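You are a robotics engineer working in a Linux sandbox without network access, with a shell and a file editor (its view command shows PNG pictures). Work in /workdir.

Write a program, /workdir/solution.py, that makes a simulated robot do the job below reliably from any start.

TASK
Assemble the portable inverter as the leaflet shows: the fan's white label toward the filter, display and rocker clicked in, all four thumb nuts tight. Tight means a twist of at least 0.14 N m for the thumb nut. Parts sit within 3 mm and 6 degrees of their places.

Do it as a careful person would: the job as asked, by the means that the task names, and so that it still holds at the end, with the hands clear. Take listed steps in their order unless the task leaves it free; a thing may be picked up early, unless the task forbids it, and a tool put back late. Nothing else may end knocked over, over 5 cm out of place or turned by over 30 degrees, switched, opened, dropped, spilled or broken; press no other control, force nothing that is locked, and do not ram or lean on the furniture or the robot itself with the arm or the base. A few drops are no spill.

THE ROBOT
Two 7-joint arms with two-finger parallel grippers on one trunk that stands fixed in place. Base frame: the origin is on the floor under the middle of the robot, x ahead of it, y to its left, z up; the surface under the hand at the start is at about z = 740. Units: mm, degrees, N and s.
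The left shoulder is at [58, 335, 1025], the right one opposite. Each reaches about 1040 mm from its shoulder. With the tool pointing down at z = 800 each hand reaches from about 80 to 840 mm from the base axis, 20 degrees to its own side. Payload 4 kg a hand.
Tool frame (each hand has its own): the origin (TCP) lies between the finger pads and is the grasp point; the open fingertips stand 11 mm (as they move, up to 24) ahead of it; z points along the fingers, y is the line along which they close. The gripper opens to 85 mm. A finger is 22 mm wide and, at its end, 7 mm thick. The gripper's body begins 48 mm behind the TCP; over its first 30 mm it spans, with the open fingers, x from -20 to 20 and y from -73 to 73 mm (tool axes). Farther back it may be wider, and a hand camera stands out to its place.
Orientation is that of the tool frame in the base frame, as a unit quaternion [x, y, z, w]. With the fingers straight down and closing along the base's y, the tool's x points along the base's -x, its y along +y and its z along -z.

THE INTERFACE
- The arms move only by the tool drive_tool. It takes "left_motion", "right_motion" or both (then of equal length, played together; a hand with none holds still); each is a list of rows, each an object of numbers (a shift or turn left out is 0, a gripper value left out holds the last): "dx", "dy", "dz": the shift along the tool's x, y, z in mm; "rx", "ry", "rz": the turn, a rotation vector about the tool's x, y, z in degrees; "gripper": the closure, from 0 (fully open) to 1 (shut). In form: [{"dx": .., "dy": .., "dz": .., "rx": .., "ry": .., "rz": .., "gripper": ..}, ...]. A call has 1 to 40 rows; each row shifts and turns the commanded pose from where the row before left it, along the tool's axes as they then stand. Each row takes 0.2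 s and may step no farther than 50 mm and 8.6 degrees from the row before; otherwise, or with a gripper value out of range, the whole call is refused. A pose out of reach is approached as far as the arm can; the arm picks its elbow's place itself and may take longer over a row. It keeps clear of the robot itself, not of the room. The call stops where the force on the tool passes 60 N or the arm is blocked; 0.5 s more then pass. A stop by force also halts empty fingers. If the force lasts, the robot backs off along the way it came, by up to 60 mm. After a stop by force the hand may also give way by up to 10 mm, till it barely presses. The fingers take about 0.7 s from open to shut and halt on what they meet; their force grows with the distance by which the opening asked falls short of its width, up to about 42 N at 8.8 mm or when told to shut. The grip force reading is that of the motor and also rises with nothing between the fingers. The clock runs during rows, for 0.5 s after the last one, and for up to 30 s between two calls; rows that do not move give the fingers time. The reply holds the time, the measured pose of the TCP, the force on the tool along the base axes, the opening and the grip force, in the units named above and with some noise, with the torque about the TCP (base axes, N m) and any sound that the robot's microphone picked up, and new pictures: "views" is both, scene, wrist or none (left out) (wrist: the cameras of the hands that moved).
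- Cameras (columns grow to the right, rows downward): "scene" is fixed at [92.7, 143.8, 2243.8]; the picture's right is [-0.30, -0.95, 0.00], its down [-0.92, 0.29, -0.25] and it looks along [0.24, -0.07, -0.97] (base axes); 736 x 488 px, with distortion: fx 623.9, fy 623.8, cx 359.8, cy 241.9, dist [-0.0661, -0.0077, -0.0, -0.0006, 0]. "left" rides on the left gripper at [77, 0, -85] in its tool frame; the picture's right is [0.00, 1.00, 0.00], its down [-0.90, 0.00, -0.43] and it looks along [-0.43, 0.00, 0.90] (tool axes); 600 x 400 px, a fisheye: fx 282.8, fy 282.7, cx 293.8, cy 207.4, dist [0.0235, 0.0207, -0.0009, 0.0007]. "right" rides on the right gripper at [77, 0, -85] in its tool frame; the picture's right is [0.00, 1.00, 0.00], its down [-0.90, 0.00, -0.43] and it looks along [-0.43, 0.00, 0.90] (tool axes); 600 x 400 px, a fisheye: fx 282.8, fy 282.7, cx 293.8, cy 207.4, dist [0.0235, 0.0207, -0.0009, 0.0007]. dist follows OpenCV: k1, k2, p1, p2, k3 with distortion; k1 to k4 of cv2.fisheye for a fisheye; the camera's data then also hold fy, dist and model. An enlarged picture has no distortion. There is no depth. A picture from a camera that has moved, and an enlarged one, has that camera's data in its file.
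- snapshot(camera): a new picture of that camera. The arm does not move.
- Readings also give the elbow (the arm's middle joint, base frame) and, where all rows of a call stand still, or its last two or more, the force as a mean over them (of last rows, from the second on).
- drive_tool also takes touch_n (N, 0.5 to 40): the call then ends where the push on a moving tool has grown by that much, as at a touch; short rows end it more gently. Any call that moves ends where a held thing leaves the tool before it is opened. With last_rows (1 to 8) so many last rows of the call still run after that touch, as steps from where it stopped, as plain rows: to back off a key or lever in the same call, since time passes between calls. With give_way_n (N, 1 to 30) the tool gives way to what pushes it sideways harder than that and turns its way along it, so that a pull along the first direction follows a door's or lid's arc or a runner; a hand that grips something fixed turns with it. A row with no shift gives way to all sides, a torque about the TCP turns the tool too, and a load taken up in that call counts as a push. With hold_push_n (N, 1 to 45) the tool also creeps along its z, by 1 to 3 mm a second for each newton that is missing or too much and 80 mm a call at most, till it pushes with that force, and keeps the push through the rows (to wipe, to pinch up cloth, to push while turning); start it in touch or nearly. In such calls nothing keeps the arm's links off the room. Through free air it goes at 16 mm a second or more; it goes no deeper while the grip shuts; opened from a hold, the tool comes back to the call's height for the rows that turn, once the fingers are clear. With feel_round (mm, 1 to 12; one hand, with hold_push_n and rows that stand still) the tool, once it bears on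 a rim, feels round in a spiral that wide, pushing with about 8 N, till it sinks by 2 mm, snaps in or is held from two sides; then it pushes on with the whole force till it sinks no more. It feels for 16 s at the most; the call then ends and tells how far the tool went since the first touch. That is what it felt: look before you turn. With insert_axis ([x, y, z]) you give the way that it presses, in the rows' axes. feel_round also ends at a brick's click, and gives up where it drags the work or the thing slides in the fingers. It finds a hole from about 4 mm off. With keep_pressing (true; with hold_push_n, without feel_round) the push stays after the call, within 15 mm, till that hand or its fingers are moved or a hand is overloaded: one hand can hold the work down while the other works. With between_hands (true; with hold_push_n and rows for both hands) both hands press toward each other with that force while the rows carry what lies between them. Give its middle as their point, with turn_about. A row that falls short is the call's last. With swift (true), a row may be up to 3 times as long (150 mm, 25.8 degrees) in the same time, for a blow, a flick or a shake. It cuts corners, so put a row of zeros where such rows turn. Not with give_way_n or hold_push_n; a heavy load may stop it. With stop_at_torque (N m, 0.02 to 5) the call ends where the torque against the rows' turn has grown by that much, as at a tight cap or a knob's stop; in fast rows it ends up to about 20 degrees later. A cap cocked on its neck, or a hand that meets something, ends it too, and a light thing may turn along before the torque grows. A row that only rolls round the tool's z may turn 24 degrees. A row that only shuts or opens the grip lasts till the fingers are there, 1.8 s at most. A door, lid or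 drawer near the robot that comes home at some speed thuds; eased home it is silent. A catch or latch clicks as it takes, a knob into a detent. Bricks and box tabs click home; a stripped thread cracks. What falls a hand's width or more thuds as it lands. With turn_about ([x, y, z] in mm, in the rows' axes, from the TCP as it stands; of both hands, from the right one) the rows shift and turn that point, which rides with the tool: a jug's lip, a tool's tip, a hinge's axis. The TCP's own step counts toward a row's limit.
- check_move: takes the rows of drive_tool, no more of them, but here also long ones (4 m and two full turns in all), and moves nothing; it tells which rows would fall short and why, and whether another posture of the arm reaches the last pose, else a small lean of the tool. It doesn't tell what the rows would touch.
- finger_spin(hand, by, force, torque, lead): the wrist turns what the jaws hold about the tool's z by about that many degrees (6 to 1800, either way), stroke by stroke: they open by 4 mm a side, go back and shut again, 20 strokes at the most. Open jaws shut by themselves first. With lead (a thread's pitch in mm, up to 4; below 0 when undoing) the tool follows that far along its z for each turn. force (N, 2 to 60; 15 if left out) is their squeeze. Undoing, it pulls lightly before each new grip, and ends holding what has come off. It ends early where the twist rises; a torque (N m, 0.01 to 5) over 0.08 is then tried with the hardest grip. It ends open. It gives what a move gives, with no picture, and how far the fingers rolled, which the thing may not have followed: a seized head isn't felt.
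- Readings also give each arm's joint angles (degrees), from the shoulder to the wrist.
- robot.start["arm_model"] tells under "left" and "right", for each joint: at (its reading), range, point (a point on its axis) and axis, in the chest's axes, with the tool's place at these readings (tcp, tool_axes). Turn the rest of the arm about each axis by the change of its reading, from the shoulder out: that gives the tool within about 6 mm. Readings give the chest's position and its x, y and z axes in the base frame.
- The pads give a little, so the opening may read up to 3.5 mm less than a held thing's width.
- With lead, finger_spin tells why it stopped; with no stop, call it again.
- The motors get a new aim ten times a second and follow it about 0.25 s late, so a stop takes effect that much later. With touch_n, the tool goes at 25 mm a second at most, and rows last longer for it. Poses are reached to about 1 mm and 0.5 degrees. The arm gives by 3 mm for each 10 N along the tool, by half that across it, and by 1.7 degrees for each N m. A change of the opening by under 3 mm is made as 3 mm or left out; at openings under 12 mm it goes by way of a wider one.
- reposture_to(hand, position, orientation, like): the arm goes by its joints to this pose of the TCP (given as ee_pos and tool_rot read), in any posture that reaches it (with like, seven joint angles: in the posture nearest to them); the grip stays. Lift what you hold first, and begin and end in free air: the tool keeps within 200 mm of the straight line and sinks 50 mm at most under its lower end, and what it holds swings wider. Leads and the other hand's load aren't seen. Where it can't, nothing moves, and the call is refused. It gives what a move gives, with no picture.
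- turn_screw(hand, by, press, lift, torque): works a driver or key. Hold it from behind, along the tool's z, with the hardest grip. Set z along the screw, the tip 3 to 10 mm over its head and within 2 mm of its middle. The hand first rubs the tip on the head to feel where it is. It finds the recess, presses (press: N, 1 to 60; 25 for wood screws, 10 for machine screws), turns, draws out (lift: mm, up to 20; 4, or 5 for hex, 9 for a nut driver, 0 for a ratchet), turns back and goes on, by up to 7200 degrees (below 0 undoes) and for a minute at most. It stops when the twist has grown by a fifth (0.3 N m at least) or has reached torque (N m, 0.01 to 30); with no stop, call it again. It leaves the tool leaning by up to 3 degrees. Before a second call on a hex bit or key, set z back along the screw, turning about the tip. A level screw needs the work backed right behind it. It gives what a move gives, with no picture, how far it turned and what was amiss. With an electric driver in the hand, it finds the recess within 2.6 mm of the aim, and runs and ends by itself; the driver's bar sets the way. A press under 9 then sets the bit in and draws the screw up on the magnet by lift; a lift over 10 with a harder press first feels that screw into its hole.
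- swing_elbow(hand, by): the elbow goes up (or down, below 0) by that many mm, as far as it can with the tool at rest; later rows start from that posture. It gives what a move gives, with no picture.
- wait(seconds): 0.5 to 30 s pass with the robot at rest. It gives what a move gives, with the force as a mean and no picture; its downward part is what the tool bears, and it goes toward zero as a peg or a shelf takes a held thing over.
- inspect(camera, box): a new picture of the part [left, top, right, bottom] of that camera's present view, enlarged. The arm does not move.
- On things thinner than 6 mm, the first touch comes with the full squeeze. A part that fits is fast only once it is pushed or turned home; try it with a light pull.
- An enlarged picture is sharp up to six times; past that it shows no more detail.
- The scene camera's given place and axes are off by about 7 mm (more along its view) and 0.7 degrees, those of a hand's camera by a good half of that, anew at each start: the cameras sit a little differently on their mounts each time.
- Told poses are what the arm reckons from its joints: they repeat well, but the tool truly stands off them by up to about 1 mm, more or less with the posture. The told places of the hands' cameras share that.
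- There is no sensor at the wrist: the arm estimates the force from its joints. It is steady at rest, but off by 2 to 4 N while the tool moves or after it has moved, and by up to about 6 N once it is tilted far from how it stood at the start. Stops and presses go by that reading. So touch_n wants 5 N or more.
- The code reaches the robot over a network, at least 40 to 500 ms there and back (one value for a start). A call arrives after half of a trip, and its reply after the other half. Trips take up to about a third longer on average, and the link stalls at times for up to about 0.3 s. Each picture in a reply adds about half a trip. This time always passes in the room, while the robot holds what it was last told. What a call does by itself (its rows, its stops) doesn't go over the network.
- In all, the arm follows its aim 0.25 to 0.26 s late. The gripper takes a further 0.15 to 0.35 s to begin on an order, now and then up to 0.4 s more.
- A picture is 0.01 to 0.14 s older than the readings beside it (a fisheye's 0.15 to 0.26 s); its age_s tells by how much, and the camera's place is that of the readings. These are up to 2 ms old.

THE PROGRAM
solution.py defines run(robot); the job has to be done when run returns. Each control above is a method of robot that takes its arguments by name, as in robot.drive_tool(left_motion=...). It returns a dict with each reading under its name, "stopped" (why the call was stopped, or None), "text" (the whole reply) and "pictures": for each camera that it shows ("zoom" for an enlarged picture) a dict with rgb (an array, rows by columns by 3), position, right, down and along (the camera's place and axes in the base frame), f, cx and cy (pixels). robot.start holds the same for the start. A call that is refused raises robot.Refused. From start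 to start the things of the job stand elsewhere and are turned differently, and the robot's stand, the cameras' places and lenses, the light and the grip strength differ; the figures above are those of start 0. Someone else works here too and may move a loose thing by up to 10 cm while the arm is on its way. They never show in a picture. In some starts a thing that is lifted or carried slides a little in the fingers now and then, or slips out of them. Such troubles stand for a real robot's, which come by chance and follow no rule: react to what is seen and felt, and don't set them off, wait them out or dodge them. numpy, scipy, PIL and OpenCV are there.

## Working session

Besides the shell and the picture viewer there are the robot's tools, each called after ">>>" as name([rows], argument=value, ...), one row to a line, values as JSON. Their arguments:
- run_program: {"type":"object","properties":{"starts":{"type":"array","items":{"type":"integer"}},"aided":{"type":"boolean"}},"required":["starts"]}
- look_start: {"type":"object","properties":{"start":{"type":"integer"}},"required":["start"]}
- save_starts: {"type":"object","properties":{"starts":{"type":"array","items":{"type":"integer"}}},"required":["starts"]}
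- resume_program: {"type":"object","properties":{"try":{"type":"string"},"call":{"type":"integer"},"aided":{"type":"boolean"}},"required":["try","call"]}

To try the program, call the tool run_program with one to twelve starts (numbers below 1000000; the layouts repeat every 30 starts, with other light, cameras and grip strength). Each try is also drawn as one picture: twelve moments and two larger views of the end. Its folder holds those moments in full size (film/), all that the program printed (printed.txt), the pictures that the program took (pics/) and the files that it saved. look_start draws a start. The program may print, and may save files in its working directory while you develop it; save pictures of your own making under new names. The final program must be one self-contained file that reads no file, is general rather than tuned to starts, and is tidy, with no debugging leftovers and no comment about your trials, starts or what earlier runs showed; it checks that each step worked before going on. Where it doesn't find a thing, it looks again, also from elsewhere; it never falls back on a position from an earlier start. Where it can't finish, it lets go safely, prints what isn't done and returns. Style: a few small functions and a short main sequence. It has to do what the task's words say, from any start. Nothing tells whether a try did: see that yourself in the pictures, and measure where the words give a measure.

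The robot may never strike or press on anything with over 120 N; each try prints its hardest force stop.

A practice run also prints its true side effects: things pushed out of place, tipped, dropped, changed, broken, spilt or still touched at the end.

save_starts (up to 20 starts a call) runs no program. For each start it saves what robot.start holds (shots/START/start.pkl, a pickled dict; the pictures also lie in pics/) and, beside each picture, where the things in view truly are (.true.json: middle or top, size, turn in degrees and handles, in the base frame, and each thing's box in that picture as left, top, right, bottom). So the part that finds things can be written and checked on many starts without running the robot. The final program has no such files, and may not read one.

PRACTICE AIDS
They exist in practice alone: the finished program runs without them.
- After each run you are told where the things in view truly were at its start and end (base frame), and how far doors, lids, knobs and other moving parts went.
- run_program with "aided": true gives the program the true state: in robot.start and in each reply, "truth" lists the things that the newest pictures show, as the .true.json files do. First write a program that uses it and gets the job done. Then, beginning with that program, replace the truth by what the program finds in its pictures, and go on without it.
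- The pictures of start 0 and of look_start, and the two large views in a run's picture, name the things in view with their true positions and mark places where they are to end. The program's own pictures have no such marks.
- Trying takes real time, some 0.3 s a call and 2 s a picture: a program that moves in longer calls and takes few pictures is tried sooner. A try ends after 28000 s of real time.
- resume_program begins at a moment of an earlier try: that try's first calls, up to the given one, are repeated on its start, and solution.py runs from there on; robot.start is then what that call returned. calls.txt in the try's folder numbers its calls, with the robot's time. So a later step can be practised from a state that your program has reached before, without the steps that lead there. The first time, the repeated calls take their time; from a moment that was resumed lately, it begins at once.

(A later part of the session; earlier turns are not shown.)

```bash
cd /workdir && cat src/c_* src/d_*
```

```text
# ---------------------------------------------------------------- fitting shapes to pictures

def camera_pose(picture):
    pose = np.eye(4)
    pose[:3] = np.stack([picture[key] for key in ("right", "down", "along", "position")], 1)
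    return pose


def sample(image, pixels, outside=0):
    flat = np.asarray(pixels, np.float32).reshape(-1, 2)
    padded = np.pad(flat, ((0, 1024 - len(flat) % 1024), (0, 0))).reshape(-1, 1024, 2)
    values = cv2.remap(image, padded, None, cv2.INTER_LINEAR, borderValue=outside)
    return values.reshape(-1, *image.shape[2:])[:len(flat)].reshape(pixels.shape[:-1] + image.shape[2:])


class View:
    """An enlarged picture, with its camera's pose and the tints that the table has in it."""

    def __init__(self, picture, pose, table_tint=None):
        self.focal, self.centre = picture["f"], np.array([picture["cx"], picture["cy"]])
        self.pose, self.table_tint = pose, table_tint
        self.shade = 0.0  # by how much the hand's shadow may darken what it shows
        self.image = cv2.GaussianBlur(np.asarray(picture["rgb"], np.float32), (0, 0), 0.7)
        slopes = np.linalg.norm(self.image[::4, 2:] - self.image[::4, :-2], axis=2) / 2
        self.grain = max(1.5, 2.2 * float(np.percentile(slopes, 40)))
        self.open = np.pad(np.ones_like(self.image[4:-4, 4:-4, 0]), 4)

    def block(self, pose, shape):
        """Marks what the shape hides as out of sight."""
        for corners in apply(pose, shape.corners).reshape(-1, 8, 3):
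            if ((corners - self.eye) @ self.pose[:3, 2]).min() > 1:
                cv2.fillConvexPoly(self.open, cv2.convexHull(self.project(corners).astype(np.int32)), 0)

    @property
    def eye(self):
        return self.pose[:3, 3]

    def tints(self):
        """Brightness, red against blue, and green against both, as logarithms."""
        mix = np.float32([[1 / 3, 1 / 3, 1 / 3], [1, 0, -1], [-0.5, 1, -0.5]])
        return np.log(cv2.GaussianBlur(self.image, (0, 0), 0.8) + 6) @ mix.T

    def distances(self):
        """For eight directions, quarter pixels to the nearest edge that runs that way."""
        dx, dy = cv2.Sobel(self.image, -1, 1, 0), cv2.Sobel(self.image, -1, 0, 1)
        edges = cv2.Canny(dx.astype(np.int16), dy.astype(np.int16), 7 * self.grain, 12 * self.grain, L2gradient=True) > 0
        doubled = np.angle(np.sum((dy[edges] - 1j * dx[edges]) ** 2, axis=1))
        maps = np.ones((8, *edges.shape), np.uint8)
        for sector, blank in enumerate(maps):
            blank[edges] = np.cos(doubled - sector * np.pi / 4) < 0.77
            blank[:] = np.minimum(4 * cv2.distanceTransform(blank, cv2.DIST_L2, 3), 255)
        return maps

    def project(self, points):
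        local = (points - self.eye) @ self.pose[:3, :3]
        return self.centre + self.focal * local[..., :2] / np.maximum(local[..., 2:], 1)

    def sees(self, points, others=()):
        seen = sample(self.open, self.project(points)) > 0.99
        for pose, shape in others:
            seen[seen] = ~hidden(points[seen], self.eye, pose, shape, 0.5)
        return seen


def marks_from(view, shape, pose):
    """Places and directions of the shape's marks, round outlines as this view has them."""
    points, ways = apply(pose, shape.marks[:, :3]), shape.marks[:, 3:6] @ pose[:3, :3].T
    return points + shape.marks[:, 9:] * unit(np.cross(ways, points - view.eye)), ways


def visible_marks(view, shape, pose, others=()):
    points, ways = marks_from(view, shape, pose)
    sights, normals = unit(points - view.eye), shape.marks[:, 6:9] @ pose[:3, :3].T
    end_on = np.abs((sights * ways).sum(1)) > 0.97
    edge_on = np.abs((sights * normals).sum(1)) < 0.25 * normals.any(1)
    seen = view.sees(points, others) & ~end_on & ~edge_on
    seen[seen] = ~hidden(points[seen], view.eye, pose, shape, -0.05)
    return seen


def scan_across(view, points, ways, reach):
    """Slope of the picture across each mark, and pixels across it per mm that it moves."""
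    pixels = view.project(points)
    along = unit(view.project(points + 0.1 * ways) - pixels)
    across = along[:, ::-1] * [-1, 1]
    grid = pixels[:, None] + np.arange(-reach - 1, reach + 2)[:, None] * across[:, None]
    limit = np.array(view.image.shape[1::-1]) - 1
    colours = sum(sample(view.image, np.clip(grid + k * along[:, None], 0, limit)) for k in (-3, -1, 1, 3)) / 4
    slopes = np.linalg.norm(colours[:, 2:] - colours[:, :-2], axis=2) / (2 * view.grain)
    gains = np.stack([((view.project(points + 0.1 * axis) - pixels) * across).sum(1) / 0.1 for axis in np.eye(3)], 1)
    return slopes, gains


def scan(views, shape, pose, pivot, reach, others):
    """Slopes across all marks in sight, and how the six freedoms of the pivot move the marks."""
    slopes, gains = [], []
    for view in views:
        points, ways = marks_from(view, shape, pose)
        seen = visible_marks(view, shape, pose, others)
        slope, gain = scan_across(view, points[seen], ways[seen], reach)
        gain, levers = gain @ pivot[:3, :3], apply(inverse(pivot), points[seen])
        slopes.append(slope)
        gains.append(np.hstack([gain, np.radians(np.cross(levers, gain))]))
    return np.vstack(slopes), np.vstack(gains)


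def nearest_edges(slopes, spread):
    """For each mark, the offset in pixels of the likeliest edge and how clear that edge is."""
    left, middle, right = slopes[:, :-2], slopes[:, 1:-1], slopes[:, 2:]
    clear = np.where((middle >= left) & (middle > right), middle ** 2 / (1 + middle ** 2), 0)
    offsets = np.arange(middle.shape[1]) - middle.shape[1] // 2 + np.clip(
        (right - left) / (2 * np.maximum(2 * middle - left - right, 1e-6)), -0.5, 0.5)
    best = (clear * middle ** 0.25 * np.exp(-0.5 * (offsets / spread) ** 2)).argmax(1)
    rows = np.arange(len(best))
    return offsets[rows, best], clear[rows, best]


def moved(pose, pivot, step):
    return pivot @ shift(*step[:3]) @ turn(*step[3:]) @ inverse(pivot) @ pose


def middle_of(shape, pose):
    return shift(*apply(pose, shape.middle))


@dataclass
class Fit:
    pose: np.ndarray
    support: float  # share of the marks in sight that lie on an edge of the picture

    def __gt__(self, other):
        return self.support > other.support


def refine(views, shape, pose, spans, others, pivot, step):
    """Draws the shape from that step onto the nearest edges, and weakly back to the pose."""
    loose = np.flatnonzero(spans)
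    pull = np.diag((3 / np.take(spans, loose)) ** 2)
    for spread in (4, 3, 2, 1.5, 1, 1):
        slopes, gains = scan(views, shape, moved(pose, pivot, step), pivot @ shift(*step[:3]), int(2 * spread) + 2, others)
        if len(slopes) < 12:
            return Fit(pose, 0.0)
        offsets, clear = nearest_edges(slopes, spread)
        gains, change = gains[:, loose], np.zeros(len(loose))
        for _ in range(4):
            weighted = gains.T * clear ** 2 / (1 + ((offsets - gains @ change) / (0.7 * spread)) ** 2) ** 2
            change = np.linalg.solve(weighted @ gains + pull + 0.3 * np.eye(len(loose)), weighted @ offsets - pull @ step[loose])
        step = step + change @ np.eye(6)[loose]
    hits = clear * np.exp(-0.5 * ((offsets - gains @ change) / 1.2) ** 2)
    return Fit(moved(pose, pivot, step), float(hits.sum() / (len(hits) + 5)))


def edge_distances(view, points, ways):
    """For marks at many poses, the pixels to the nearest edge that runs their way."""
    pixels = view.project(points)
    along = view.project(points + ways) - pixels
    sector = np.rint(np.arctan2(along[..., 1], along[..., 0]) * (8 / np.pi)).astype(int) % 8
    column, row = np.clip(pixels + 0.5, 0, np.array(view.open.shape[::-1]) - 1).astype(int).transpose(2, 0, 1)
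    return view.distances[sector, row, column] / np.float32(4)


def snap(views, shape, pose, spans, others, pivot):
    """The step within the spans that puts most marks on edges."""
    random, sights = np.random.default_rng(0), []
    for view in views:
        chosen = random.permutation(np.flatnonzero(visible_marks(view, shape, pose, others)))[:180 // len(views)]
        points, ways = marks_from(view, shape, pose)
        sights.append((view, apply(inverse(pivot), points[chosen]), ways[chosen] @ pivot[:3, :3]))
    reach = max(view.focal / math.dist(view.eye, pivot[:3, 3]) for view in views) * (
        max(spans[:3]) + math.radians(max(spans[3:])) * shape.radius / 2)
    slides = np.hstack([pose[:3, :3].T @ pivot[:3, :3], np.zeros((3, 3))]) * spans  # long edges leave these ways loose
    steps = random.uniform(-1, 1, (2500, 6)) * spans
    steps[0] = 0
    for blur in np.geomspace(max(reach / 7, 2), 1.2, 7):
        turns = Rotation.from_rotvec(-steps[:, 3:], degrees=True).as_matrix() @ pivot[:3, :3].T
        distances = np.hstack([edge_distances(view, points @ turns + apply(pivot, steps[:, None, :3]), ways @ turns)
                               for view, points, ways in sights])
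        best = steps[np.argsort(-np.sum(1 / (1 + distances / blur), axis=1), kind="stable")[:30]]
        nudged = np.repeat(best, 20, 0) + random.normal(size=(600, 6)) * spans * 0.7 * blur / reach
        slid = best[random.integers(5, size=150)] + random.uniform(-1, 1, (150, 1)) * np.tile(slides, (50, 1))
        steps = np.clip(np.vstack([best, nudged, slid]), -np.array(spans), spans)
    return steps[0]


def fit(views, shape, pose, spans, others=(), pivot=None):
    """Finds the shape within spans of shifts along and turns about a pivot's axes, or its middle's."""
    task = views, shape, pose, spans, others, middle_of(shape, pose) if pivot is None else pivot
    near, far = refine(*task, np.zeros(6)), refine(*task, snap(*task))
    return far if far.support > near.support + 0.015 else near


def flat(mm, degrees):
    return mm, mm, 0, 0, 0, degrees


def free(mm, degrees):
    return mm, mm, mm, degrees, degrees, degrees


def mount_error(pad_views, tool, views, shape, guess):
    """How a hand's camera is off its told place, judged by the pads and by a thing on the table."""
    def freed(some_views, some_shape, pose):
        return refine(some_views, some_shape, pose, free(99, 99), (), middle_of(some_shape, pose), np.zeros(6))

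    def pose_of(values):
        return shift(*values[:3]) @ turn(*values[3:6])

    def miss(view, error, marks, true_pose, seen_pose):
        told_pose = view.pose @ inverse(view.pose @ error) @ true_pose
        return (view.project(apply(told_pose, marks)) - view.project(apply(seen_pose, marks))).ravel() / view.focal

    def misses(values):
        error, pose = pose_of(values), guess @ shift(*values[6:8]) @ turn(z=values[8])
        return np.hstack([miss(pad_views[0], error, pads.marks[:, :3], tool, seen_pads.pose) / 2,
                          *(miss(view, error, shape.marks[::8, :3], pose, found.pose) for view, found in zip(views, seen))])

    pads, pads_pose = pad_shape(), tool
    for mm in (13, 6, 3):
        pads_pose = fit(pad_views, pads, pads_pose, (mm, mm, 13, 0, 0, 1.5)).pose
    seen_pads = freed(pad_views, pads, pads_pose)
    seen = [freed([view], shape, fit([view], shape, guess, (20, 20, 10, 0, 0, 3)).pose) for view in views]
    result = optimize.least_squares(misses, np.zeros(9))
    mount_error.info=[round(f.support,2) for f in [seen_pads,*seen]],np.round(result.fun.std()*1000,2)  #DEV
    if min(found.support for found in [seen_pads, *seen]) < 0.25 or result.fun.std() > 0.002:
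        raise Trouble("the camera's place is not clear")
    return pose_of(result.x)


# ---------------------------------------------------------------- finding things

ANY = (-9, 9)
NEUTRAL = ((-0.5, -0.12), (-0.12, 0.01))
COLOURS = {  # ranges of the three tints, less those of the table
    "table": ((-0.75, 0.45), (-0.09, 0.13), (-0.045, 0.045)),
    "pale": ((-0.55, 9), (-0.5, -0.1), (-0.12, 0.0)),
    "grey": ((-0.55, 0.3), (-0.5, -0.22), (-0.12, 0.0)),
    "dull": ((-9, 0.15), *NEUTRAL),
    "mesh": ((-9, 0.6), *NEUTRAL),
    "dark": ((-9, -0.35), (-0.55, -0.05), (-0.14, 0.04)),
    "shade": ((-9, -0.15), ANY, ANY),
    "black": ((-9, -0.7), ANY, ANY),
    "label": ((-0.6, 9), ANY, ANY),
    "blue": (ANY, (-9, -0.6), ANY),
    "mint": ((-0.4, 9), (-0.36, -0.12), (-0.015, 0.16)),
    "green": (ANY, (-0.9, 0.0), (0.04, 9)),
    "yellow": (ANY, (0.25, 9), (0.08, 9)),
    "red": (ANY, (0.0, 9), (-9, -0.16)),
}
CELL = 3.0
GRID = np.stack(np.meshgrid(np.arange(200, 1000, CELL), np.arange(-720, 780, CELL), indexing="ij"), -1)


def looks(view, colour, pixels):
    """From 0 to 1, how well these pixels match a colour."""
    tints = sample(view.tints, pixels) - view.table_tint
    low, high = np.float32(COLOURS[colour]).T
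    low[0] -= view.shade
    inside = np.clip(0.5 + np.minimum(tints - low, high - tints) / np.float32([0.25, 0.06, 0.03]), 0, 1)
    return inside[..., 0] * inside[..., 1] * inside[..., 2]


def table_tint(views):
    """The tints of the bare table, the commonest warm colour in the views."""
    tints = np.vstack([view.tints[::5, ::5].reshape(-1, 3) for view in views])
    tints = tints[(tints[:, 0] > 4) & (np.abs(tints[:, 1] - 0.25) < 0.45) & (np.abs(tints[:, 2]) < 0.15)]
    warm = tints[:, 1] > np.percentile(tints[:, 1], 85) - 0.07
    return np.median(tints[warm], axis=0)


def first_hits(shape, pose, starts, ends):
    """For rays that meet the shape: which rays, where, and on what colour."""
    shares = entries(apply(inverse(pose), starts), apply(inverse(pose), ends), shape.boxes)
    hit = np.isfinite(shares.min(1))
    points = (starts + (ends - starts) * np.where(hit, shares.min(1), 0)[:, None])[hit]
    return hit, points, np.array(shape.colours)[shares.argmin(1)[hit]]


def likeness(views, shape, pose, others=()):
    """From 0 to 1, how well the views show the shape's colours at this pose."""
    steps = np.linspace(-shape.radius, shape.radius, 36)
    fan_out = np.stack(np.meshgrid(steps, steps), -1).reshape(-1, 2)
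    matches = {}
    for view in views:
        ends = apply(pose, shape.middle) + fan_out @ view.pose[:3, :2].T
        _, points, colours = first_hits(shape, pose, view.eye, ends)
        seen = view.sees(points, others)
        for colour in set(colours[seen]) - {""}:
            matches.setdefault(colour, []).extend(looks(view, colour, view.project(points[seen & (colours == colour)])))
    weights = [min(len(values), 15) * len(values) ** 0.25 for values in matches.values()]
    logs = [math.log(0.05 + 0.95 * np.mean(values)) for values in matches.values()]
    return math.exp(np.average(logs, weights=weights)) if matches else 0.0


def top_pattern(shape, rest):
    """Weighted (point, colour) samples of a lying shape and the table round it, as seen from above."""
    steps, pitch = np.linspace(-shape.radius - 9, shape.radius + 9, 90, retstep=True)
    plane = np.stack(np.meshgrid(steps, steps, TABLE_Z), -1).reshape(-1, 3)
    hit, points, colours = first_hits(shape, shape.lying(rest), plane + (0, 0, 300), plane)
    outside = ndimage.distance_transform_edt(~hit.reshape(90, 90)).ravel() * pitch
    groups = {colour: points[colours == colour] for colour in sorted(set(colours) - {""})}
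    shares = {colour: len(group) ** 0.3 for colour, group in groups.items()}
    groups["table"], shares["table"] = plane[(outside > 4) & (outside < 9)], 0.7 * sum(shares.values())
    pattern = []
    for colour, group in groups.items():
        chosen = np.random.default_rng(0).permutation(group)[:30]
        pattern += [(point, colour, shares[colour] / sum(shares.values()) / len(chosen)) for point in chosen]
    return pattern


class Survey:
    """Views of the table, laid out as maps of how much each cell looks like a colour at a height."""

    def __init__(self, views):
        self.views = views
        self.bare = self.layer("table", TABLE_Z)[0]

    def layer(self, colour, z):
        """The best and the mean match over the views that show each cell."""
        points = np.dstack([GRID, np.full(GRID.shape[:2], z)])
        best, total, count = np.zeros((3, *GRID.shape[:2]), np.float32)
        for view in self.views:
            pixels = view.project(points)
            seen = sample(view.open, pixels)
            match = seen * looks(view, colour, pixels)
            best, total, count = np.maximum(best, match), total + match, count + seen
        return best, total / np.maximum(count, 1)

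    def guesses(self, shape, rest, taken, barred, count=5):
        """The likeliest poses for the shape lying that way, outside the cells that are taken or barred."""
        border = int(shape.radius * 1.5 / CELL) + 6

        @functools.cache
        def layer(colour, z):
            match = self.bare if colour == "table" else sum(self.layer(colour, z)) / 2 * (1 - 0.7 * self.bare)
            return np.pad(np.where(taken, np.float32(0.6 * (colour == "table")), match * ~barred), border)

        pattern, (rows, columns) = top_pattern(shape, rest), self.bare.shape
        scores, yaws = np.zeros((2, rows, columns), np.float32)
        for yaw in np.linspace(0, 360, 4 * int(4 + shape.radius / 9), endpoint=False):
            score, turned = np.zeros_like(scores), turn(z=yaw)
            for point, colour, weight in pattern:
                i, j = np.rint(apply(turned, point)[:2] / CELL).astype(int) + border
                score += np.float32(weight) * layer(colour, 8 * round(point[2] / 8))[i:i + rows, j:j + columns]
            yaws[score > scores] = yaw
            scores = np.maximum(scores, score)
        scores[ndimage.maximum_filter(barred, 5)] = 0
        for _ in range(count):
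            peak = np.unravel_index(scores.argmax(), scores.shape)
            if scores[peak] > 0.5:
                yield shape.lying(rest, *GRID[peak], yaws[peak])
            scores[np.linalg.norm(GRID - GRID[peak], axis=2) < 20] = 0


def on_open_table(views, shape, pose, others):
    """From 0 to 1, how much of what is seen just round the shape is bare table."""
    centre, size, angle = cv2.minAreaRect(np.float32(apply(pose, shape.corners)[:, :2]))
    outline = np.insert(cv2.boxPoints((centre, np.add(size, 14).tolist(), angle)), 2, TABLE_Z, axis=1)
    points = np.linspace(outline, np.roll(outline, 1, 0), 10, endpoint=False).reshape(-1, 3)
    matches = [looks(view, "table", view.project(points[view.sees(points, [*others, (pose, shape)])])) for view in views]
    return np.mean(np.hstack([*matches, np.ones(8)]))


def best_views(views, shape, pose, count=3):
    """The views that show most of the shape, the nearer ones first."""
    corners = apply(pose, shape.corners)
    merits = [view.sees(corners).mean() ** 2 / math.dist(view.eye, corners.mean(0)) for view in views]
    return [views[i] for i in np.argsort(merits)[::-1][:count] if merits[i] > 0] or views[:1]


def recognise(views, shape, pose, spans, others=()):
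    """Fits the shape near a pose, either way round; the support also counts the colours on and round it."""
    views, fits = best_views(views, shape, pose), []
    for yaw in (0, 180) if len(shape.symmetries) == 1 else (0,):
        found = fit(views, shape, moved(pose, middle_of(shape, pose), (0, 0, 0, 0, 0, yaw)), spans, others)
        setting = min(1.0, 0.25 + on_open_table(views, shape, found.pose, others))
        fits.append(Fit(found.pose, found.support * likeness(views, shape, found.pose, others) * setting))
    return max(fits)


def footprint(pairs, grown=0):
    """The cells under these (pose, shape) pairs."""
    cells = np.zeros(GRID.shape[:2], np.uint8)
    for pose, shape in pairs:
        corners = (apply(pose, shape.corners)[:, :2] - GRID[0, 0]) / CELL
        cv2.fillConvexPoly(cells, cv2.convexHull(np.rint(corners[:, ::-1]).astype(np.int32)), 1)
    return ndimage.maximum_filter(cells, 2 * round(grown / CELL) + 1) > 0


def oddness(view, shape, others, ground):
    """A quarter-size map, near 1 where the shape's colours show unexplained and near -1 where it can't be."""
    pixels = np.stack(np.meshgrid(*(np.arange(0, size, 4) for size in view.open.shape[::-1])), -1)
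    rays = np.insert((pixels - view.centre) / view.focal, 2, 1, axis=2).reshape(-1, 3) @ view.pose[:3, :3].T
    ends = view.eye + rays * (TABLE_Z - view.eye[2]) / np.minimum(rays[:, 2:], -0.01)
    match = {colour: looks(view, colour, pixels).ravel() for colour in COLOURS} | {"": np.ones(len(ends))}
    known = 1 - sample(np.float32(ground), (ends[:, 1::-1] - GRID[0, 0, ::-1]) / CELL)
    for pose, other in others:
        hit, _, colours = first_hits(other, pose, view.eye, ends)
        for colour in set(colours):
            which = np.flatnonzero(hit)[colours == colour]
            known[which] = np.maximum(known[which], match[colour][which])
    alike = np.max([match[colour] for colour in set(shape.colours)], axis=0) * (1 - match["table"])
    known, alike = ndimage.maximum_filter(known.reshape(pixels.shape[:2]), 3), alike.reshape(pixels.shape[:2])
    return np.float32(alike * (1 - known) - (1 - alike) * (1 - 0.7 * known)) * view.open[::4, ::4]


class Oddities:
    """What views show that may be a missing shape, however it has fallen."""

    def __init__(self, views, shape, others, table):
        ground = ndimage.binary_erosion(ndimage.binary_fill_holes(table), iterations=2)
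        self.shape, self.maps = shape, [(view, oddness(view, shape, others, ground)) for view in views]

    def spots(self, count):
        """The likeliest places of its middle."""
        points = np.array([np.insert(GRID, 2, TABLE_Z + z, axis=2) for z in range(6, 120, 12)])
        total = sum(sample(odd, view.project(points) / 4) for view, odd in self.maps)
        seen = sum(sample(view.open, view.project(points)) for view, _ in self.maps)
        blur = np.median(np.ptp(self.shape.corners, 0)) / 5 / CELL
        scores = ndimage.gaussian_filter(np.maximum(total / (seen + 1), 0), (0, blur, blur))
        for _ in range(count):
            spot = points[np.unravel_index(scores.argmax(), scores.shape)]
            Oddities.score = scores.max()  #DEV
            if scores.max() > 0.12:
                yield spot
            scores[:, np.linalg.norm(GRID - spot[:2], axis=2) < self.shape.radius + 30] = 0

    def poses(self, spot, count=20):
        """Different poses near a spot at which its outline covers most of what is odd."""
        random, hull = np.random.default_rng(0), spatial.ConvexHull(self.shape.corners - self.shape.middle)
        triangles = hull.points[hull.simplices]
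        areas = np.cumsum(np.linalg.norm(np.cross(*np.diff(triangles, axis=1).transpose(1, 0, 2)), axis=1))
        chosen = np.searchsorted(areas / areas[-1], np.linspace(0, 1, 160))
        points = np.einsum("ij,ijk->ik", random.dirichlet((1, 1, 1), 160), triangles[chosen])

        def cover(middles, turns):
            back = turns.inv().as_matrix()
            placed, normals = points @ back + middles[:, None], hull.equations[chosen, :3] @ back
            return sum((sample(odd, view.project(placed) / 4) * np.maximum(normals @ unit(view.eye - spot), 0)).sum(1)
                       for view, odd in self.maps) - np.maximum(TABLE_Z - placed[..., 2], 0).sum(1)

        middles, turns = np.tile(spot, (3000, 1)), Rotation.random(3000, 0)
        best = np.argsort(-cover(middles, turns))[:150]
        for size in np.geomspace(0.25, 0.03, 14):
            nudges = random.normal(size=(2, 150, 20, 3)) * size * (np.arange(20) > 0)[:, None]
            middles = np.repeat(middles[best], 20, 0) + nudges[0].reshape(-1, 3) * self.shape.radius / 2
            turns = Rotation.from_rotvec(nudges[1].reshape(-1, 3)) * turns[np.repeat(best, 20)]
            covers = cover(middles, turns)
            best = covers.reshape(150, 20).argmax(1) + 20 * np.arange(150)
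        poses = []
        for i in best[np.argsort(-covers[best])]:
            pose = shift(*middles[i]) @ turn(*turns[i].as_rotvec(degrees=True)) @ shift(*-self.shape.middle)
            if all(apart(pose @ same, other)[1] > 20 for other in poses for same in self.shape.symmetries):
                poses.append(pose)
        return poses[:count]
```

```bash
cd /workdir && cat src/e_* src/f_*
```

```text
# ---------------------------------------------------------------- the arms

UPPER_ARM, FOREARM, WRIST_TO_TCP = 421.0, 314.5, 309.5
DOWN = turn(y=180)
GIVE = 0.3  # mm that an arm yields for each newton
LOST = "left the tool"
WIDE_BOX = [124, 0, 464, 340]
PAD_BOXES = [[115, 225, 255, 365], [335, 225, 475, 365]]


def rows_between(start, end, step):
    distance, angle = apart(start, end)
    count = max(1, math.ceil(distance / step), math.ceil(angle / min(6, step)))
    spin = rotation_of(inverse(start) @ end) / count
    shifts = [(end - start)[:3, 3] @ (start @ turn(*spin * i))[:3, :3] / count for i in range(count)]
    return [dict(zip(("dx", "dy", "dz", "rx", "ry", "rz"), map(float, (*part, *spin)))) for part in shifts]


class Arm:
    def __init__(self, robot, side, sign, clicks):
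        self.robot, self.side, self.clicks = robot, side, clicks
        self.sign, self.signs = sign, np.array([-sign, 1, sign, 1, sign, 1, sign])
        self.shoulder = np.array([60.0, 330 * sign, 1025])
        self.load = self.grip = self.hold = None  # the thing in the hand, and its pose there
        self.read(robot.start)
        self.aim = self.parking = self.pose
        self.lens = robot.start["pictures"][side]
        self.mount = inverse(self.pose) @ camera_pose(self.lens)
        self.mount_error, self.table_tint = np.eye(4), None

    def read(self, reply):
        self.pose = shift(*reply[f"{self.side}_ee_pos"])
        self.pose[:3, :3] = Rotation.from_quat(reply[f"{self.side}_tool_rot"]).as_matrix()
        self.opening = min(85.0, max(0.0, reply[f"{self.side}_opening"]))
        self.joints = np.array(reply[f"{self.side}_joint angles"])
        if self.load:
            self.load.pose = self.pose @ self.hold

    def call(self, control, **arguments):
        reply = getattr(self.robot, control)(**arguments)
        self.read(reply)
        self.clicks += [sound for sound in ("snap", "click") if sound in str(reply.get("heard"))]
        if reply["stopped"] or control in ("reposture_to", "finger_spin"):
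            self.aim = self.pose
        if self.load and (LOST in (reply["stopped"] or "") or self.opening < 0.5):
            thing, self.load.pose, self.load = self.load, None, None
            raise Trouble(f"the {thing.name} slipped from the fingers")
        return reply

    def posture(self, pose):
        """Joint angles for a pose with the elbow straight over the arm's line, or None."""
        reach = apply(pose, (0, 0, -WRIST_TO_TCP)) - self.shoulder
        length = math.hypot(*reach)
        if not 300 < length < 729 or reach[0] < 130:
            return None
        swing = heading(reach)
        lift = arccos(reach[2] / length) - arccos((UPPER_ARM ** 2 + length ** 2 - FOREARM ** 2) / (2 * UPPER_ARM * length))
        elbow = arccos((length ** 2 - UPPER_ARM ** 2 - FOREARM ** 2) / (2 * UPPER_ARM * FOREARM))
        hand = turn(y=-lift - elbow) @ turn(z=-swing) @ pose
        for way in SIDES:
            twist, bend = heading(way * hand[:, 2]), way * arccos(hand[2, 2])
            roll = -heading(way * hand[2])
            if abs(twist) < 135 and abs(bend) < 112 and abs(roll) < 168:
                return self.signs * (swing, lift, 0, elbow, twist, bend, roll)
        return None

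    def pose_at(self, joints):
        pose = shift(*self.shoulder)
        lengths = 0, 0, UPPER_ARM, FOREARM, 0, 0, WRIST_TO_TCP
        for axis, angle, length in zip("zyzyzyz", self.signs * joints, lengths):
            pose = pose @ turn(**{axis: angle}) @ shift(z=length)
        return pose @ turn(z=180)

    def strain(self, *poses):
        """A cost that grows near the joints' limits; inf if the wrist would have to flip between the poses."""
        postures = [self.posture(pose) for pose in poses]
        if any(joints is None for joints in postures) or np.ptp(postures, 0).max() > 70:
            return math.inf
        _, _, _, elbow, twist, bend, roll = np.abs(postures).T
        excesses = [35 - elbow, (twist - 70) / 3, 25 - bend, bend - 100, (roll - 140) / 2]
        return np.maximum(0, excesses).sum(0).max() / 6

    def bodies(self, pose=None):
        """The hand and its load as (pose, shape) pairs."""
        pose = self.pose if pose is None else pose
        return [(pose, hand_shape(round(self.opening)))] + ([(pose @ self.hold, self.load.shape)] if self.load else [])

    def drive(self, rows, **options):
        return self.call("drive_tool", **{f"{self.side}_motion": rows}, **options)

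    def feel_to(self, pose, step=3.0, touch=8.0):
        """Goes straight to a pose; tells why it stopped short, if it did."""
        rows = rows_between(self.aim, pose, step)
        for first in range(0, len(rows), 40):
            stopped = self.drive(rows[first:first + 40], **({"touch_n": touch} if touch else {}))["stopped"]
            if stopped:
                return stopped
        self.aim = pose
        return None

    def move_to(self, pose, step=25.0):
        """Goes straight to a pose in free air, making up for what a push before took from the way."""
        for _ in range(3):
            stopped = self.feel_to(pose, step, touch=None)
            if stopped and LOST not in stopped:
                raise Trouble(f"the {self.side} arm was {stopped}")
            if apart(self.pose, pose)[0] < 3:
                return
            self.aim = self.pose
        raise Trouble(f"the {self.side} arm falls short")

    def push_down(self, force, **options):
        reply = self.drive([{}] * 8, hold_push_n=force, insert_axis=(-self.aim[2, :3]).tolist(), **options)
        self.aim = self.pose if reply["stopped"] else shift(z=-GIVE * force) @ self.pose

    def swing_to(self, pose, halvings=2):
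        """Goes to a pose by the joints, in two halves where the robot finds no way."""
        joints, orientation = self.posture(pose), Rotation.from_matrix(pose[:3, :3]).as_quat()
        if joints is None:
            raise Trouble(f"the {self.side} arm falls short")
        try:
            stopped = self.call("reposture_to", hand=self.side, position=pose[:3, 3].tolist(),
                                orientation=orientation.tolist(), like=joints.tolist())["stopped"]
        except self.robot.Refused:
            if not halvings:
                raise
            self.swing_to(self.pose_at((self.joints + joints) / 2 * (1, 1, 0, 1, 1, 1, 1)), halvings - 1)
            self.swing_to(pose, halvings - 1)
            return
        if stopped:
            raise Trouble(f"the {self.side} arm was stopped: {stopped}")
        self.aim = pose

    def open_to(self, opening):
        if abs(min(opening, 85) - self.opening) > 1.5:
            self.drive([{"gripper": float(np.clip(1 - opening / 85, 0, 1))}])

    def inspect(self, box, with_fingers=False):
        self.call("wait", seconds=0.5)
        picture = self.robot.inspect(camera=self.side, box=box)["pictures"]["zoom"]
        view = View(picture, camera_pose(picture) @ self.mount_error, self.table_tint)
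        if not with_fingers:
            view.block(self.pose, finger_shape(round(self.opening)))
        return view

    def view(self, point, radius):
        """An enlarged picture of what lies round a point."""
        local = apply(inverse(self.pose @ self.mount @ self.mount_error), point)
        angle = math.atan2(math.hypot(*local[:2]), local[2])
        centre = (self.lens["cx"], self.lens["cy"]) + self.lens["f"] * angle * unit(local[:2])
        half = int(np.clip(self.lens["f"] * math.atan(radius / math.hypot(*local)), 45, 170))
        column, row = np.clip(centre, half, np.subtract((600, 400), half)).astype(int).tolist()
        view = self.inspect([column - half, row - half, column + half, row + half])
        view.shade = 0.5 * (math.hypot(*local) < 200)
        return view

    def camera_at(self, place, yaw, slant):
        """The pose that puts the camera at a place, looking that far off straight down."""
        pitch = arccos(self.mount[2, 2]) - slant
        return shift(*place) @ turn(z=yaw) @ DOWN @ turn(y=pitch) @ shift(*-self.mount[:3, 3])


# ---------------------------------------------------------------- the bench

CRUISE_Z = TABLE_Z + 140  # hands and loads travel above this
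SEEN, LIKELY, SURE, PLAIN = 0.3, 0.42, 0.5, 0.6  # levels of support
SURVEY_OFFSETS = (0, 0), (30, -40), (-50, -25)
SURVEY_PLACES = {"right": [(400, -330), (520, -240), (400, -60)], "left": [(400, 430), (520, 260), (400, 110)]}
PLATE_SLOTS = [shift(55.1 * a, 0, 7) @ way for a in SIDES for way in HALF_TURN]
STAND_SLOTS = {"filter": [shift(z=7)], "outlet": PLATE_SLOTS, "louvre": PLATE_SLOTS}


@dataclass(eq=False)
class Thing:
    name: str
    shape: Shape
    pose: np.ndarray = None

    @property
    def centre(self):
        return apply(self.pose, self.shape.middle)


class Bench:
    """The arms, and what is known of the things on the table and of the room round it."""

    def __init__(self, robot):
        self.clicks = []  # heard lately
        self.arms = [Arm(robot, "right", -1, self.clicks), Arm(robot, "left", 1, self.clicks)]
        shapes = [("chassis", chassis_shape()), ("cover", cover_shape()), ("board", board_shape()),
                  ("stand", stand_shape()), ("filter", filter_shape()), ("outlet", outlet_shape()),
                  ("louvre", louvre_shape()), *[("rail", rail_shape())] * 2, ("fan", fan_shape()),
                  ("display", module_shape(22.85, 20, (18.07, 11.06), 19.2, "dull", "mint")),
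                  ("rocker", module_shape(12.25, 9.3, (7.6, 11.95), 21.7, "shade", "red")),
                  *[("nut", nut_shape())] * 4]
        self.things = [Thing(name, shape) for name, shape in shapes]
        self.chassis, self.first_place = self.things[0], None
        self.table, self.room = Shape(), []
        self.table.solid((0, 1300), span(900), (0, TABLE_Z))
        self.open_table, self.wall_y = np.zeros(GRID.shape[:2], bool), None
        self.missed = []  # poses of the tool at which a grip failed
        self.offsets = itertools.cycle(SURVEY_OFFSETS)

    def named(self, name):
        return [thing for thing in self.things if thing.name == name]

    def missing(self):
        return [thing for thing in self.things if thing.pose is None]

    def other(self, arm):
        return self.arms[arm is self.arms[0]]

    def holder(self, thing):
        return next((arm for arm in self.arms if arm.load is thing), None)

    def pairs(self, *without):
        return [(thing.pose, thing.shape) for thing in self.things if thing.pose is not None and thing not in without]

    def build_in(self, thing, place):
        """Makes a part one with the chassis; the cover's lines take over from those it hides."""
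        self.things.remove(thing)
        self.chassis.shape = self.chassis.shape.joined(thing.shape, place)
        if thing.name == "cover":
            self.chassis.shape.marks = thing.shape.marks + np.pad(place[:3, 3], (0, 7))

    # ---- moving about

    def drawn_in(self, arm, pose, inward=0.0):
        """The pose drawn toward the arm's home, as far as asked or needed to reach it."""
        homeward = np.subtract((430, 230 * arm.sign), pose[:2, 3])
        poses = (shift(*homeward * share) @ pose for share in np.arange(inward, 1.01, 0.03))
        return next((drawn for drawn in poses if arm.posture(drawn) is not None), pose)

    def raised(self, arm, pose, inward=0.0):
        """The pose lifted to cruising height."""
        lowest = min(apply(body, shape.corners)[:, 2].min() for body, shape in arm.bodies(pose))
        return self.drawn_in(arm, shift(z=max(0.0, CRUISE_Z - lowest)) @ pose, inward)

    def rise(self, arm, inward=0.0):
        pose = self.raised(arm, arm.aim, inward)
        if apart(pose, arm.aim)[0] > 3:
            arm.move_to(pose)

    def swing_gap(self, arm, start, end):
        """The least clearance on the way between two poses."""
        first, last = arm.posture(start), arm.posture(end)
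        if last is None:
            return -math.inf
        obstacles = self.pairs(arm.load) + self.room + self.other(arm).bodies()
        return min(gap(*body, obstacles, 20) for joints in np.linspace(arm.joints if first is None else first, last, 16)
                   for body in arm.bodies(arm.pose_at(joints)))

    def travel(self, arm, pose):
        """Takes the hand to cruising height over a pose, by the most direct way that is clear."""
        ways = []
        for inwards in sorted(itertools.product((0, 0.25, 0.6, 1), repeat=2), key=sum):
            start, end = self.raised(arm, arm.aim, inwards[0]), self.raised(arm, pose, inwards[1])
            ways.append((self.swing_gap(arm, start, end), inwards[0], end))
            if ways[-1][0] > 15:
                break
        clearance, inward, end = max(ways, key=lambda way: way[0])
        if clearance < 0:
            raise Trouble(f"the {arm.side} arm has no clear way")
        self.rise(arm)
        self.rise(arm, inward)
        if max(apart(end, arm.aim)) > 1:
            arm.swing_to(end)
        if apart(end, self.raised(arm, pose))[0] > 3:
            arm.move_to(self.raised(arm, pose))

    def park(self, arm):
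        if apart(arm.aim, arm.parking)[0] > 3:
            self.travel(arm, arm.parking)
        if not arm.load:
            arm.open_to(85)

    def choose_parking(self, arm):
        """A place at the arm's own side, from where its camera watches the chassis."""
        x, y, z = self.chassis.centre
        place = max(x - 230, 330), max(y + 390 * arm.sign, self.wall_y + 140), z + 330
        sight = self.chassis.centre - place
        arm.parking = arm.camera_at(place, heading(sight), arccos(-unit(sight)[2]))

    def overlook(self, arm, point, yaws=range(0, 360, 20)):
        """Takes the hand to where its camera looks down on a point."""
        def effort(pose):
            joints = arm.posture(pose)
            if joints is None or gap(pose, hand_shape(85), self.room) < 10:
                return math.inf
            return np.abs(joints - arm.joints).max() + 2 * arccos(-pose[2, 2])

        poses = [arm.camera_at(point + (turn(z=yaw) @ turn(y=-slant))[:3, 2] * 300, yaw, slant)
                 for yaw in yaws for slant in (25, 40)]
        self.travel(arm, min(poses, key=effort))

    # ---- looking

    def sweep_poses(self, arm, offset):
        askew = math.copysign(26, arm.joints[6] * arm.sign)  # the wrist can't point the camera at the shoulder
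        ahead = 0 if self.chassis.pose is None else np.clip(self.chassis.centre[0] - 570, 0, 90)
        places = np.add(SURVEY_PLACES[arm.side], (offset[0] + ahead, offset[1] * arm.sign))
        return [arm.camera_at((*place, 1190), heading(place - arm.shoulder[:2]) + askew, 20) for place in places]

    def sweep(self, arm, offset):
        """Wide views of the arm's half of the table."""
        views = []
        for pose in self.sweep_poses(arm, offset):
            self.travel(arm, pose)
            views.append(arm.inspect(WIDE_BOX))
            if arm.load:
                views[-1].block(*arm.bodies()[1])
        if arm.table_tint is None:
            arm.table_tint = table_tint(views)
        for view in views:
            view.table_tint = arm.table_tint
        return views

    def close_views(self, arm, point, radius):
        """Two views of a point from different sides."""
        views = []
        for turned in (0, 70):
            yaw = heading(-arm.pose[:, 0])
            self.overlook(arm, point, [yaw + a * (turned + more) for a in SIDES for more in (0, 20, 40, 60)])
            views.append(arm.view(point, radius))
        return views

    def calibrate(self, arm, views):
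        """Finds the camera's true place on the hand, and corrects the views for it."""
        chassis = self.chassis
        guess = self.search(chassis, Survey(views), LIKELY).pose if chassis.pose is None else chassis.pose
        if guess is None:
            raise Trouble("the chassis is not in sight")
        close, chassis.pose = self.close_views(arm, apply(guess, chassis.shape.middle), 160), None
        pads = [arm.inspect(box, with_fingers=True) for box in PAD_BOXES]
        arm.mount_error, chassis.pose = mount_error(pads, arm.pose, close, chassis.shape, guess), guess
        for view in views:
            view.pose = view.pose @ arm.mount_error

    def spans(self, thing, pose, mm):
        """How far to look for a thing; one that stands upright stays so."""
        degrees = min(15, 40 * mm / thing.shape.radius)
        return flat(mm, degrees) if pose[2, 2] > 0.9999 else free(mm, 2 * degrees)

    def check(self, thing, views, pose, mm):
        return recognise(views, thing.shape, pose, self.spans(thing, pose, mm), self.pairs(thing))

    def search(self, thing, survey, least, ways=None):
        """Looks for a thing in the stand, then lying on the table in so many of its ways."""
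        taken, shape = footprint(self.pairs(thing)), thing.shape
        barred = ~ndimage.grey_closing(np.pad(self.map_table(survey), 30), 51)[30:-30, 30:-30] & (shape.radius < 90)
        stand, best = self.named("stand")[0], Fit(None, least)
        slots = [stand.pose @ slot for slot in STAND_SLOTS.get(thing.name, []) if stand.pose is not None]
        for guesses in [slots, *(survey.guesses(shape, rest, taken, barred) for rest in shape.rests[:ways])]:
            for guess in guesses:
                found = self.check(thing, survey.views, guess, 2 if guesses is slots else max(8, shape.radius / 5))
                best = max(best, found)
                if best.support > PLAIN:
                    break
            if best.support > SURE:
                break
        return best

    def map_table(self, survey):
        """Adds to the cells known as table those seen bare and those under things."""
        lying = self.pairs(*(arm.load for arm in self.arms))
        self.open_table |= ndimage.binary_opening(survey.bare > 0.5, iterations=3) | footprint(lying, 12)
        return self.open_table

    def map_room(self, survey):
        """Takes all beyond the open table for the leaning leaflet, and its right edge for a wall."""
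        table, ys, wall, beyond = self.map_table(survey), GRID[0, :, 1], Shape(), Shape()
        edge = np.where(table, GRID[..., 0], 0).max(0) * (table.sum(0) > 30)
        self.wall_y, leaning = ys[np.flatnonzero(edge)[0]], shift(z=TABLE_Z) @ turn(y=28)
        wall.solid((0, 1300), (-900, self.wall_y + 5), (0, 2000))
        for i in range(0, len(ys), 10):
            x, y, z = apply(inverse(leaning), (edge[i:i + 10].min() - 3, ys[i], TABLE_Z))
            beyond.solid((x, x + 1300), (y, y + 10 * CELL), (z, z + 310))
        self.room = [(np.eye(4), wall), (leaning, beyond)]

    def search_fallen(self, thing, views, least):
        """Looks in close views for a thing that lies anyhow, also on others."""
        shape, others, best = thing.shape, self.pairs(), Fit(None, least)
        oddities = Oddities(views, shape, others + self.room, self.open_table)
        for spot in oddities.spots(1):
            upright = shape.lying(shape.rests[0], *spot[:2])
            for guess in (upright, *oddities.poses(spot)):
                found = self.check(thing, views, guess, 6)
                found.support -= 0.08 * (guess is not upright)
                if abs(gap(found.pose, shape, [*others, (np.eye(4), self.table)])) < 4:
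                    best = max(best, found)
        return best

    def hunt(self, thing, views):
        """Takes a closer look wherever the views hint at a missing thing; returns its pose or None."""
        guess, best = self.search(thing, Survey(views), SEEN).pose, Fit(None, LIKELY)
        spots = list(Oddities(views, thing.shape, self.pairs() + self.room, self.open_table).spots(2))
        if guess is not None:
            middle = apply(guess, thing.shape.middle)
            spots = [middle] + [spot for spot in spots if math.dist(spot, middle) > 60]
        for spot in spots:
            arm = self.arms[int(spot[1] > 0)]
            with contextlib.suppress(Trouble):
                close = self.close_views(arm, spot, thing.shape.radius + 60)
                views += close
                fits = [best, self.search(thing, Survey(views), LIKELY)]
                if guess is not None:
                    fits.append(self.check(thing, close, guess, 8))
                if max(fits).support < PLAIN:
                    fits.append(self.search_fallen(thing, close, LIKELY))
                best = max(fits)
            self.park(arm)
            if best.support > SURE:
                break
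        return best.pose

    def identify(self, views):
        """Finds the plain cases first, then the rest with a closer look."""
        survey = Survey(views)
        for thing in self.things:
            if thing.pose is not None and not self.holder(thing):
                found = self.check(thing, views, thing.pose, 12)
                thing.pose = found.pose if found.support > SURE else None
        for thing in self.missing():
            thing.pose = self.search(thing, survey, SURE, ways=1).pose
        self.map_room(survey)
        for thing in self.missing():
            thing.pose = self.hunt(thing, views)
        self.map_room(survey)

    def survey(self):
        """Finds all things anew; for those that are missing it looks again from elsewhere."""
        views = []
        for arm in self.arms:
            arm.parking = self.sweep_poses(arm, (0, 0))[0]
            self.park(arm)
        for offset in itertools.islice(self.offsets, 2):
            for arm in reversed(self.arms):
                swept = self.sweep(arm, offset)
                if not arm.mount_error[:3, 3].any():
                    self.calibrate(arm, swept)
                self.park(arm)
                views += swept
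            self.identify(views)
            if not self.missing():
                break
        if self.chassis.pose is None:
            raise Trouble("the chassis is not in sight")
        if self.first_place is None:
            self.first_place = self.chassis.pose
        for arm in self.arms:
            self.choose_parking(arm)

    def refit(self, thing, views, *spans, pivot=None):
        """Measures a thing that should be about where it was, within the first spans that do."""
        others, best = self.pairs(thing), Fit(None, LIKELY)
        for some in spans:
            found = fit(views, thing.shape, thing.pose, some, others, pivot)
            found.support *= likeness(views, thing.shape, found.pose, others) ** 0.5
            best = max(best, found)
            if best.support > PLAIN:
                break
        if best.pose is None:
            raise Trouble(f"the {thing.name} is not where it should be")
        thing.pose = best.pose
```

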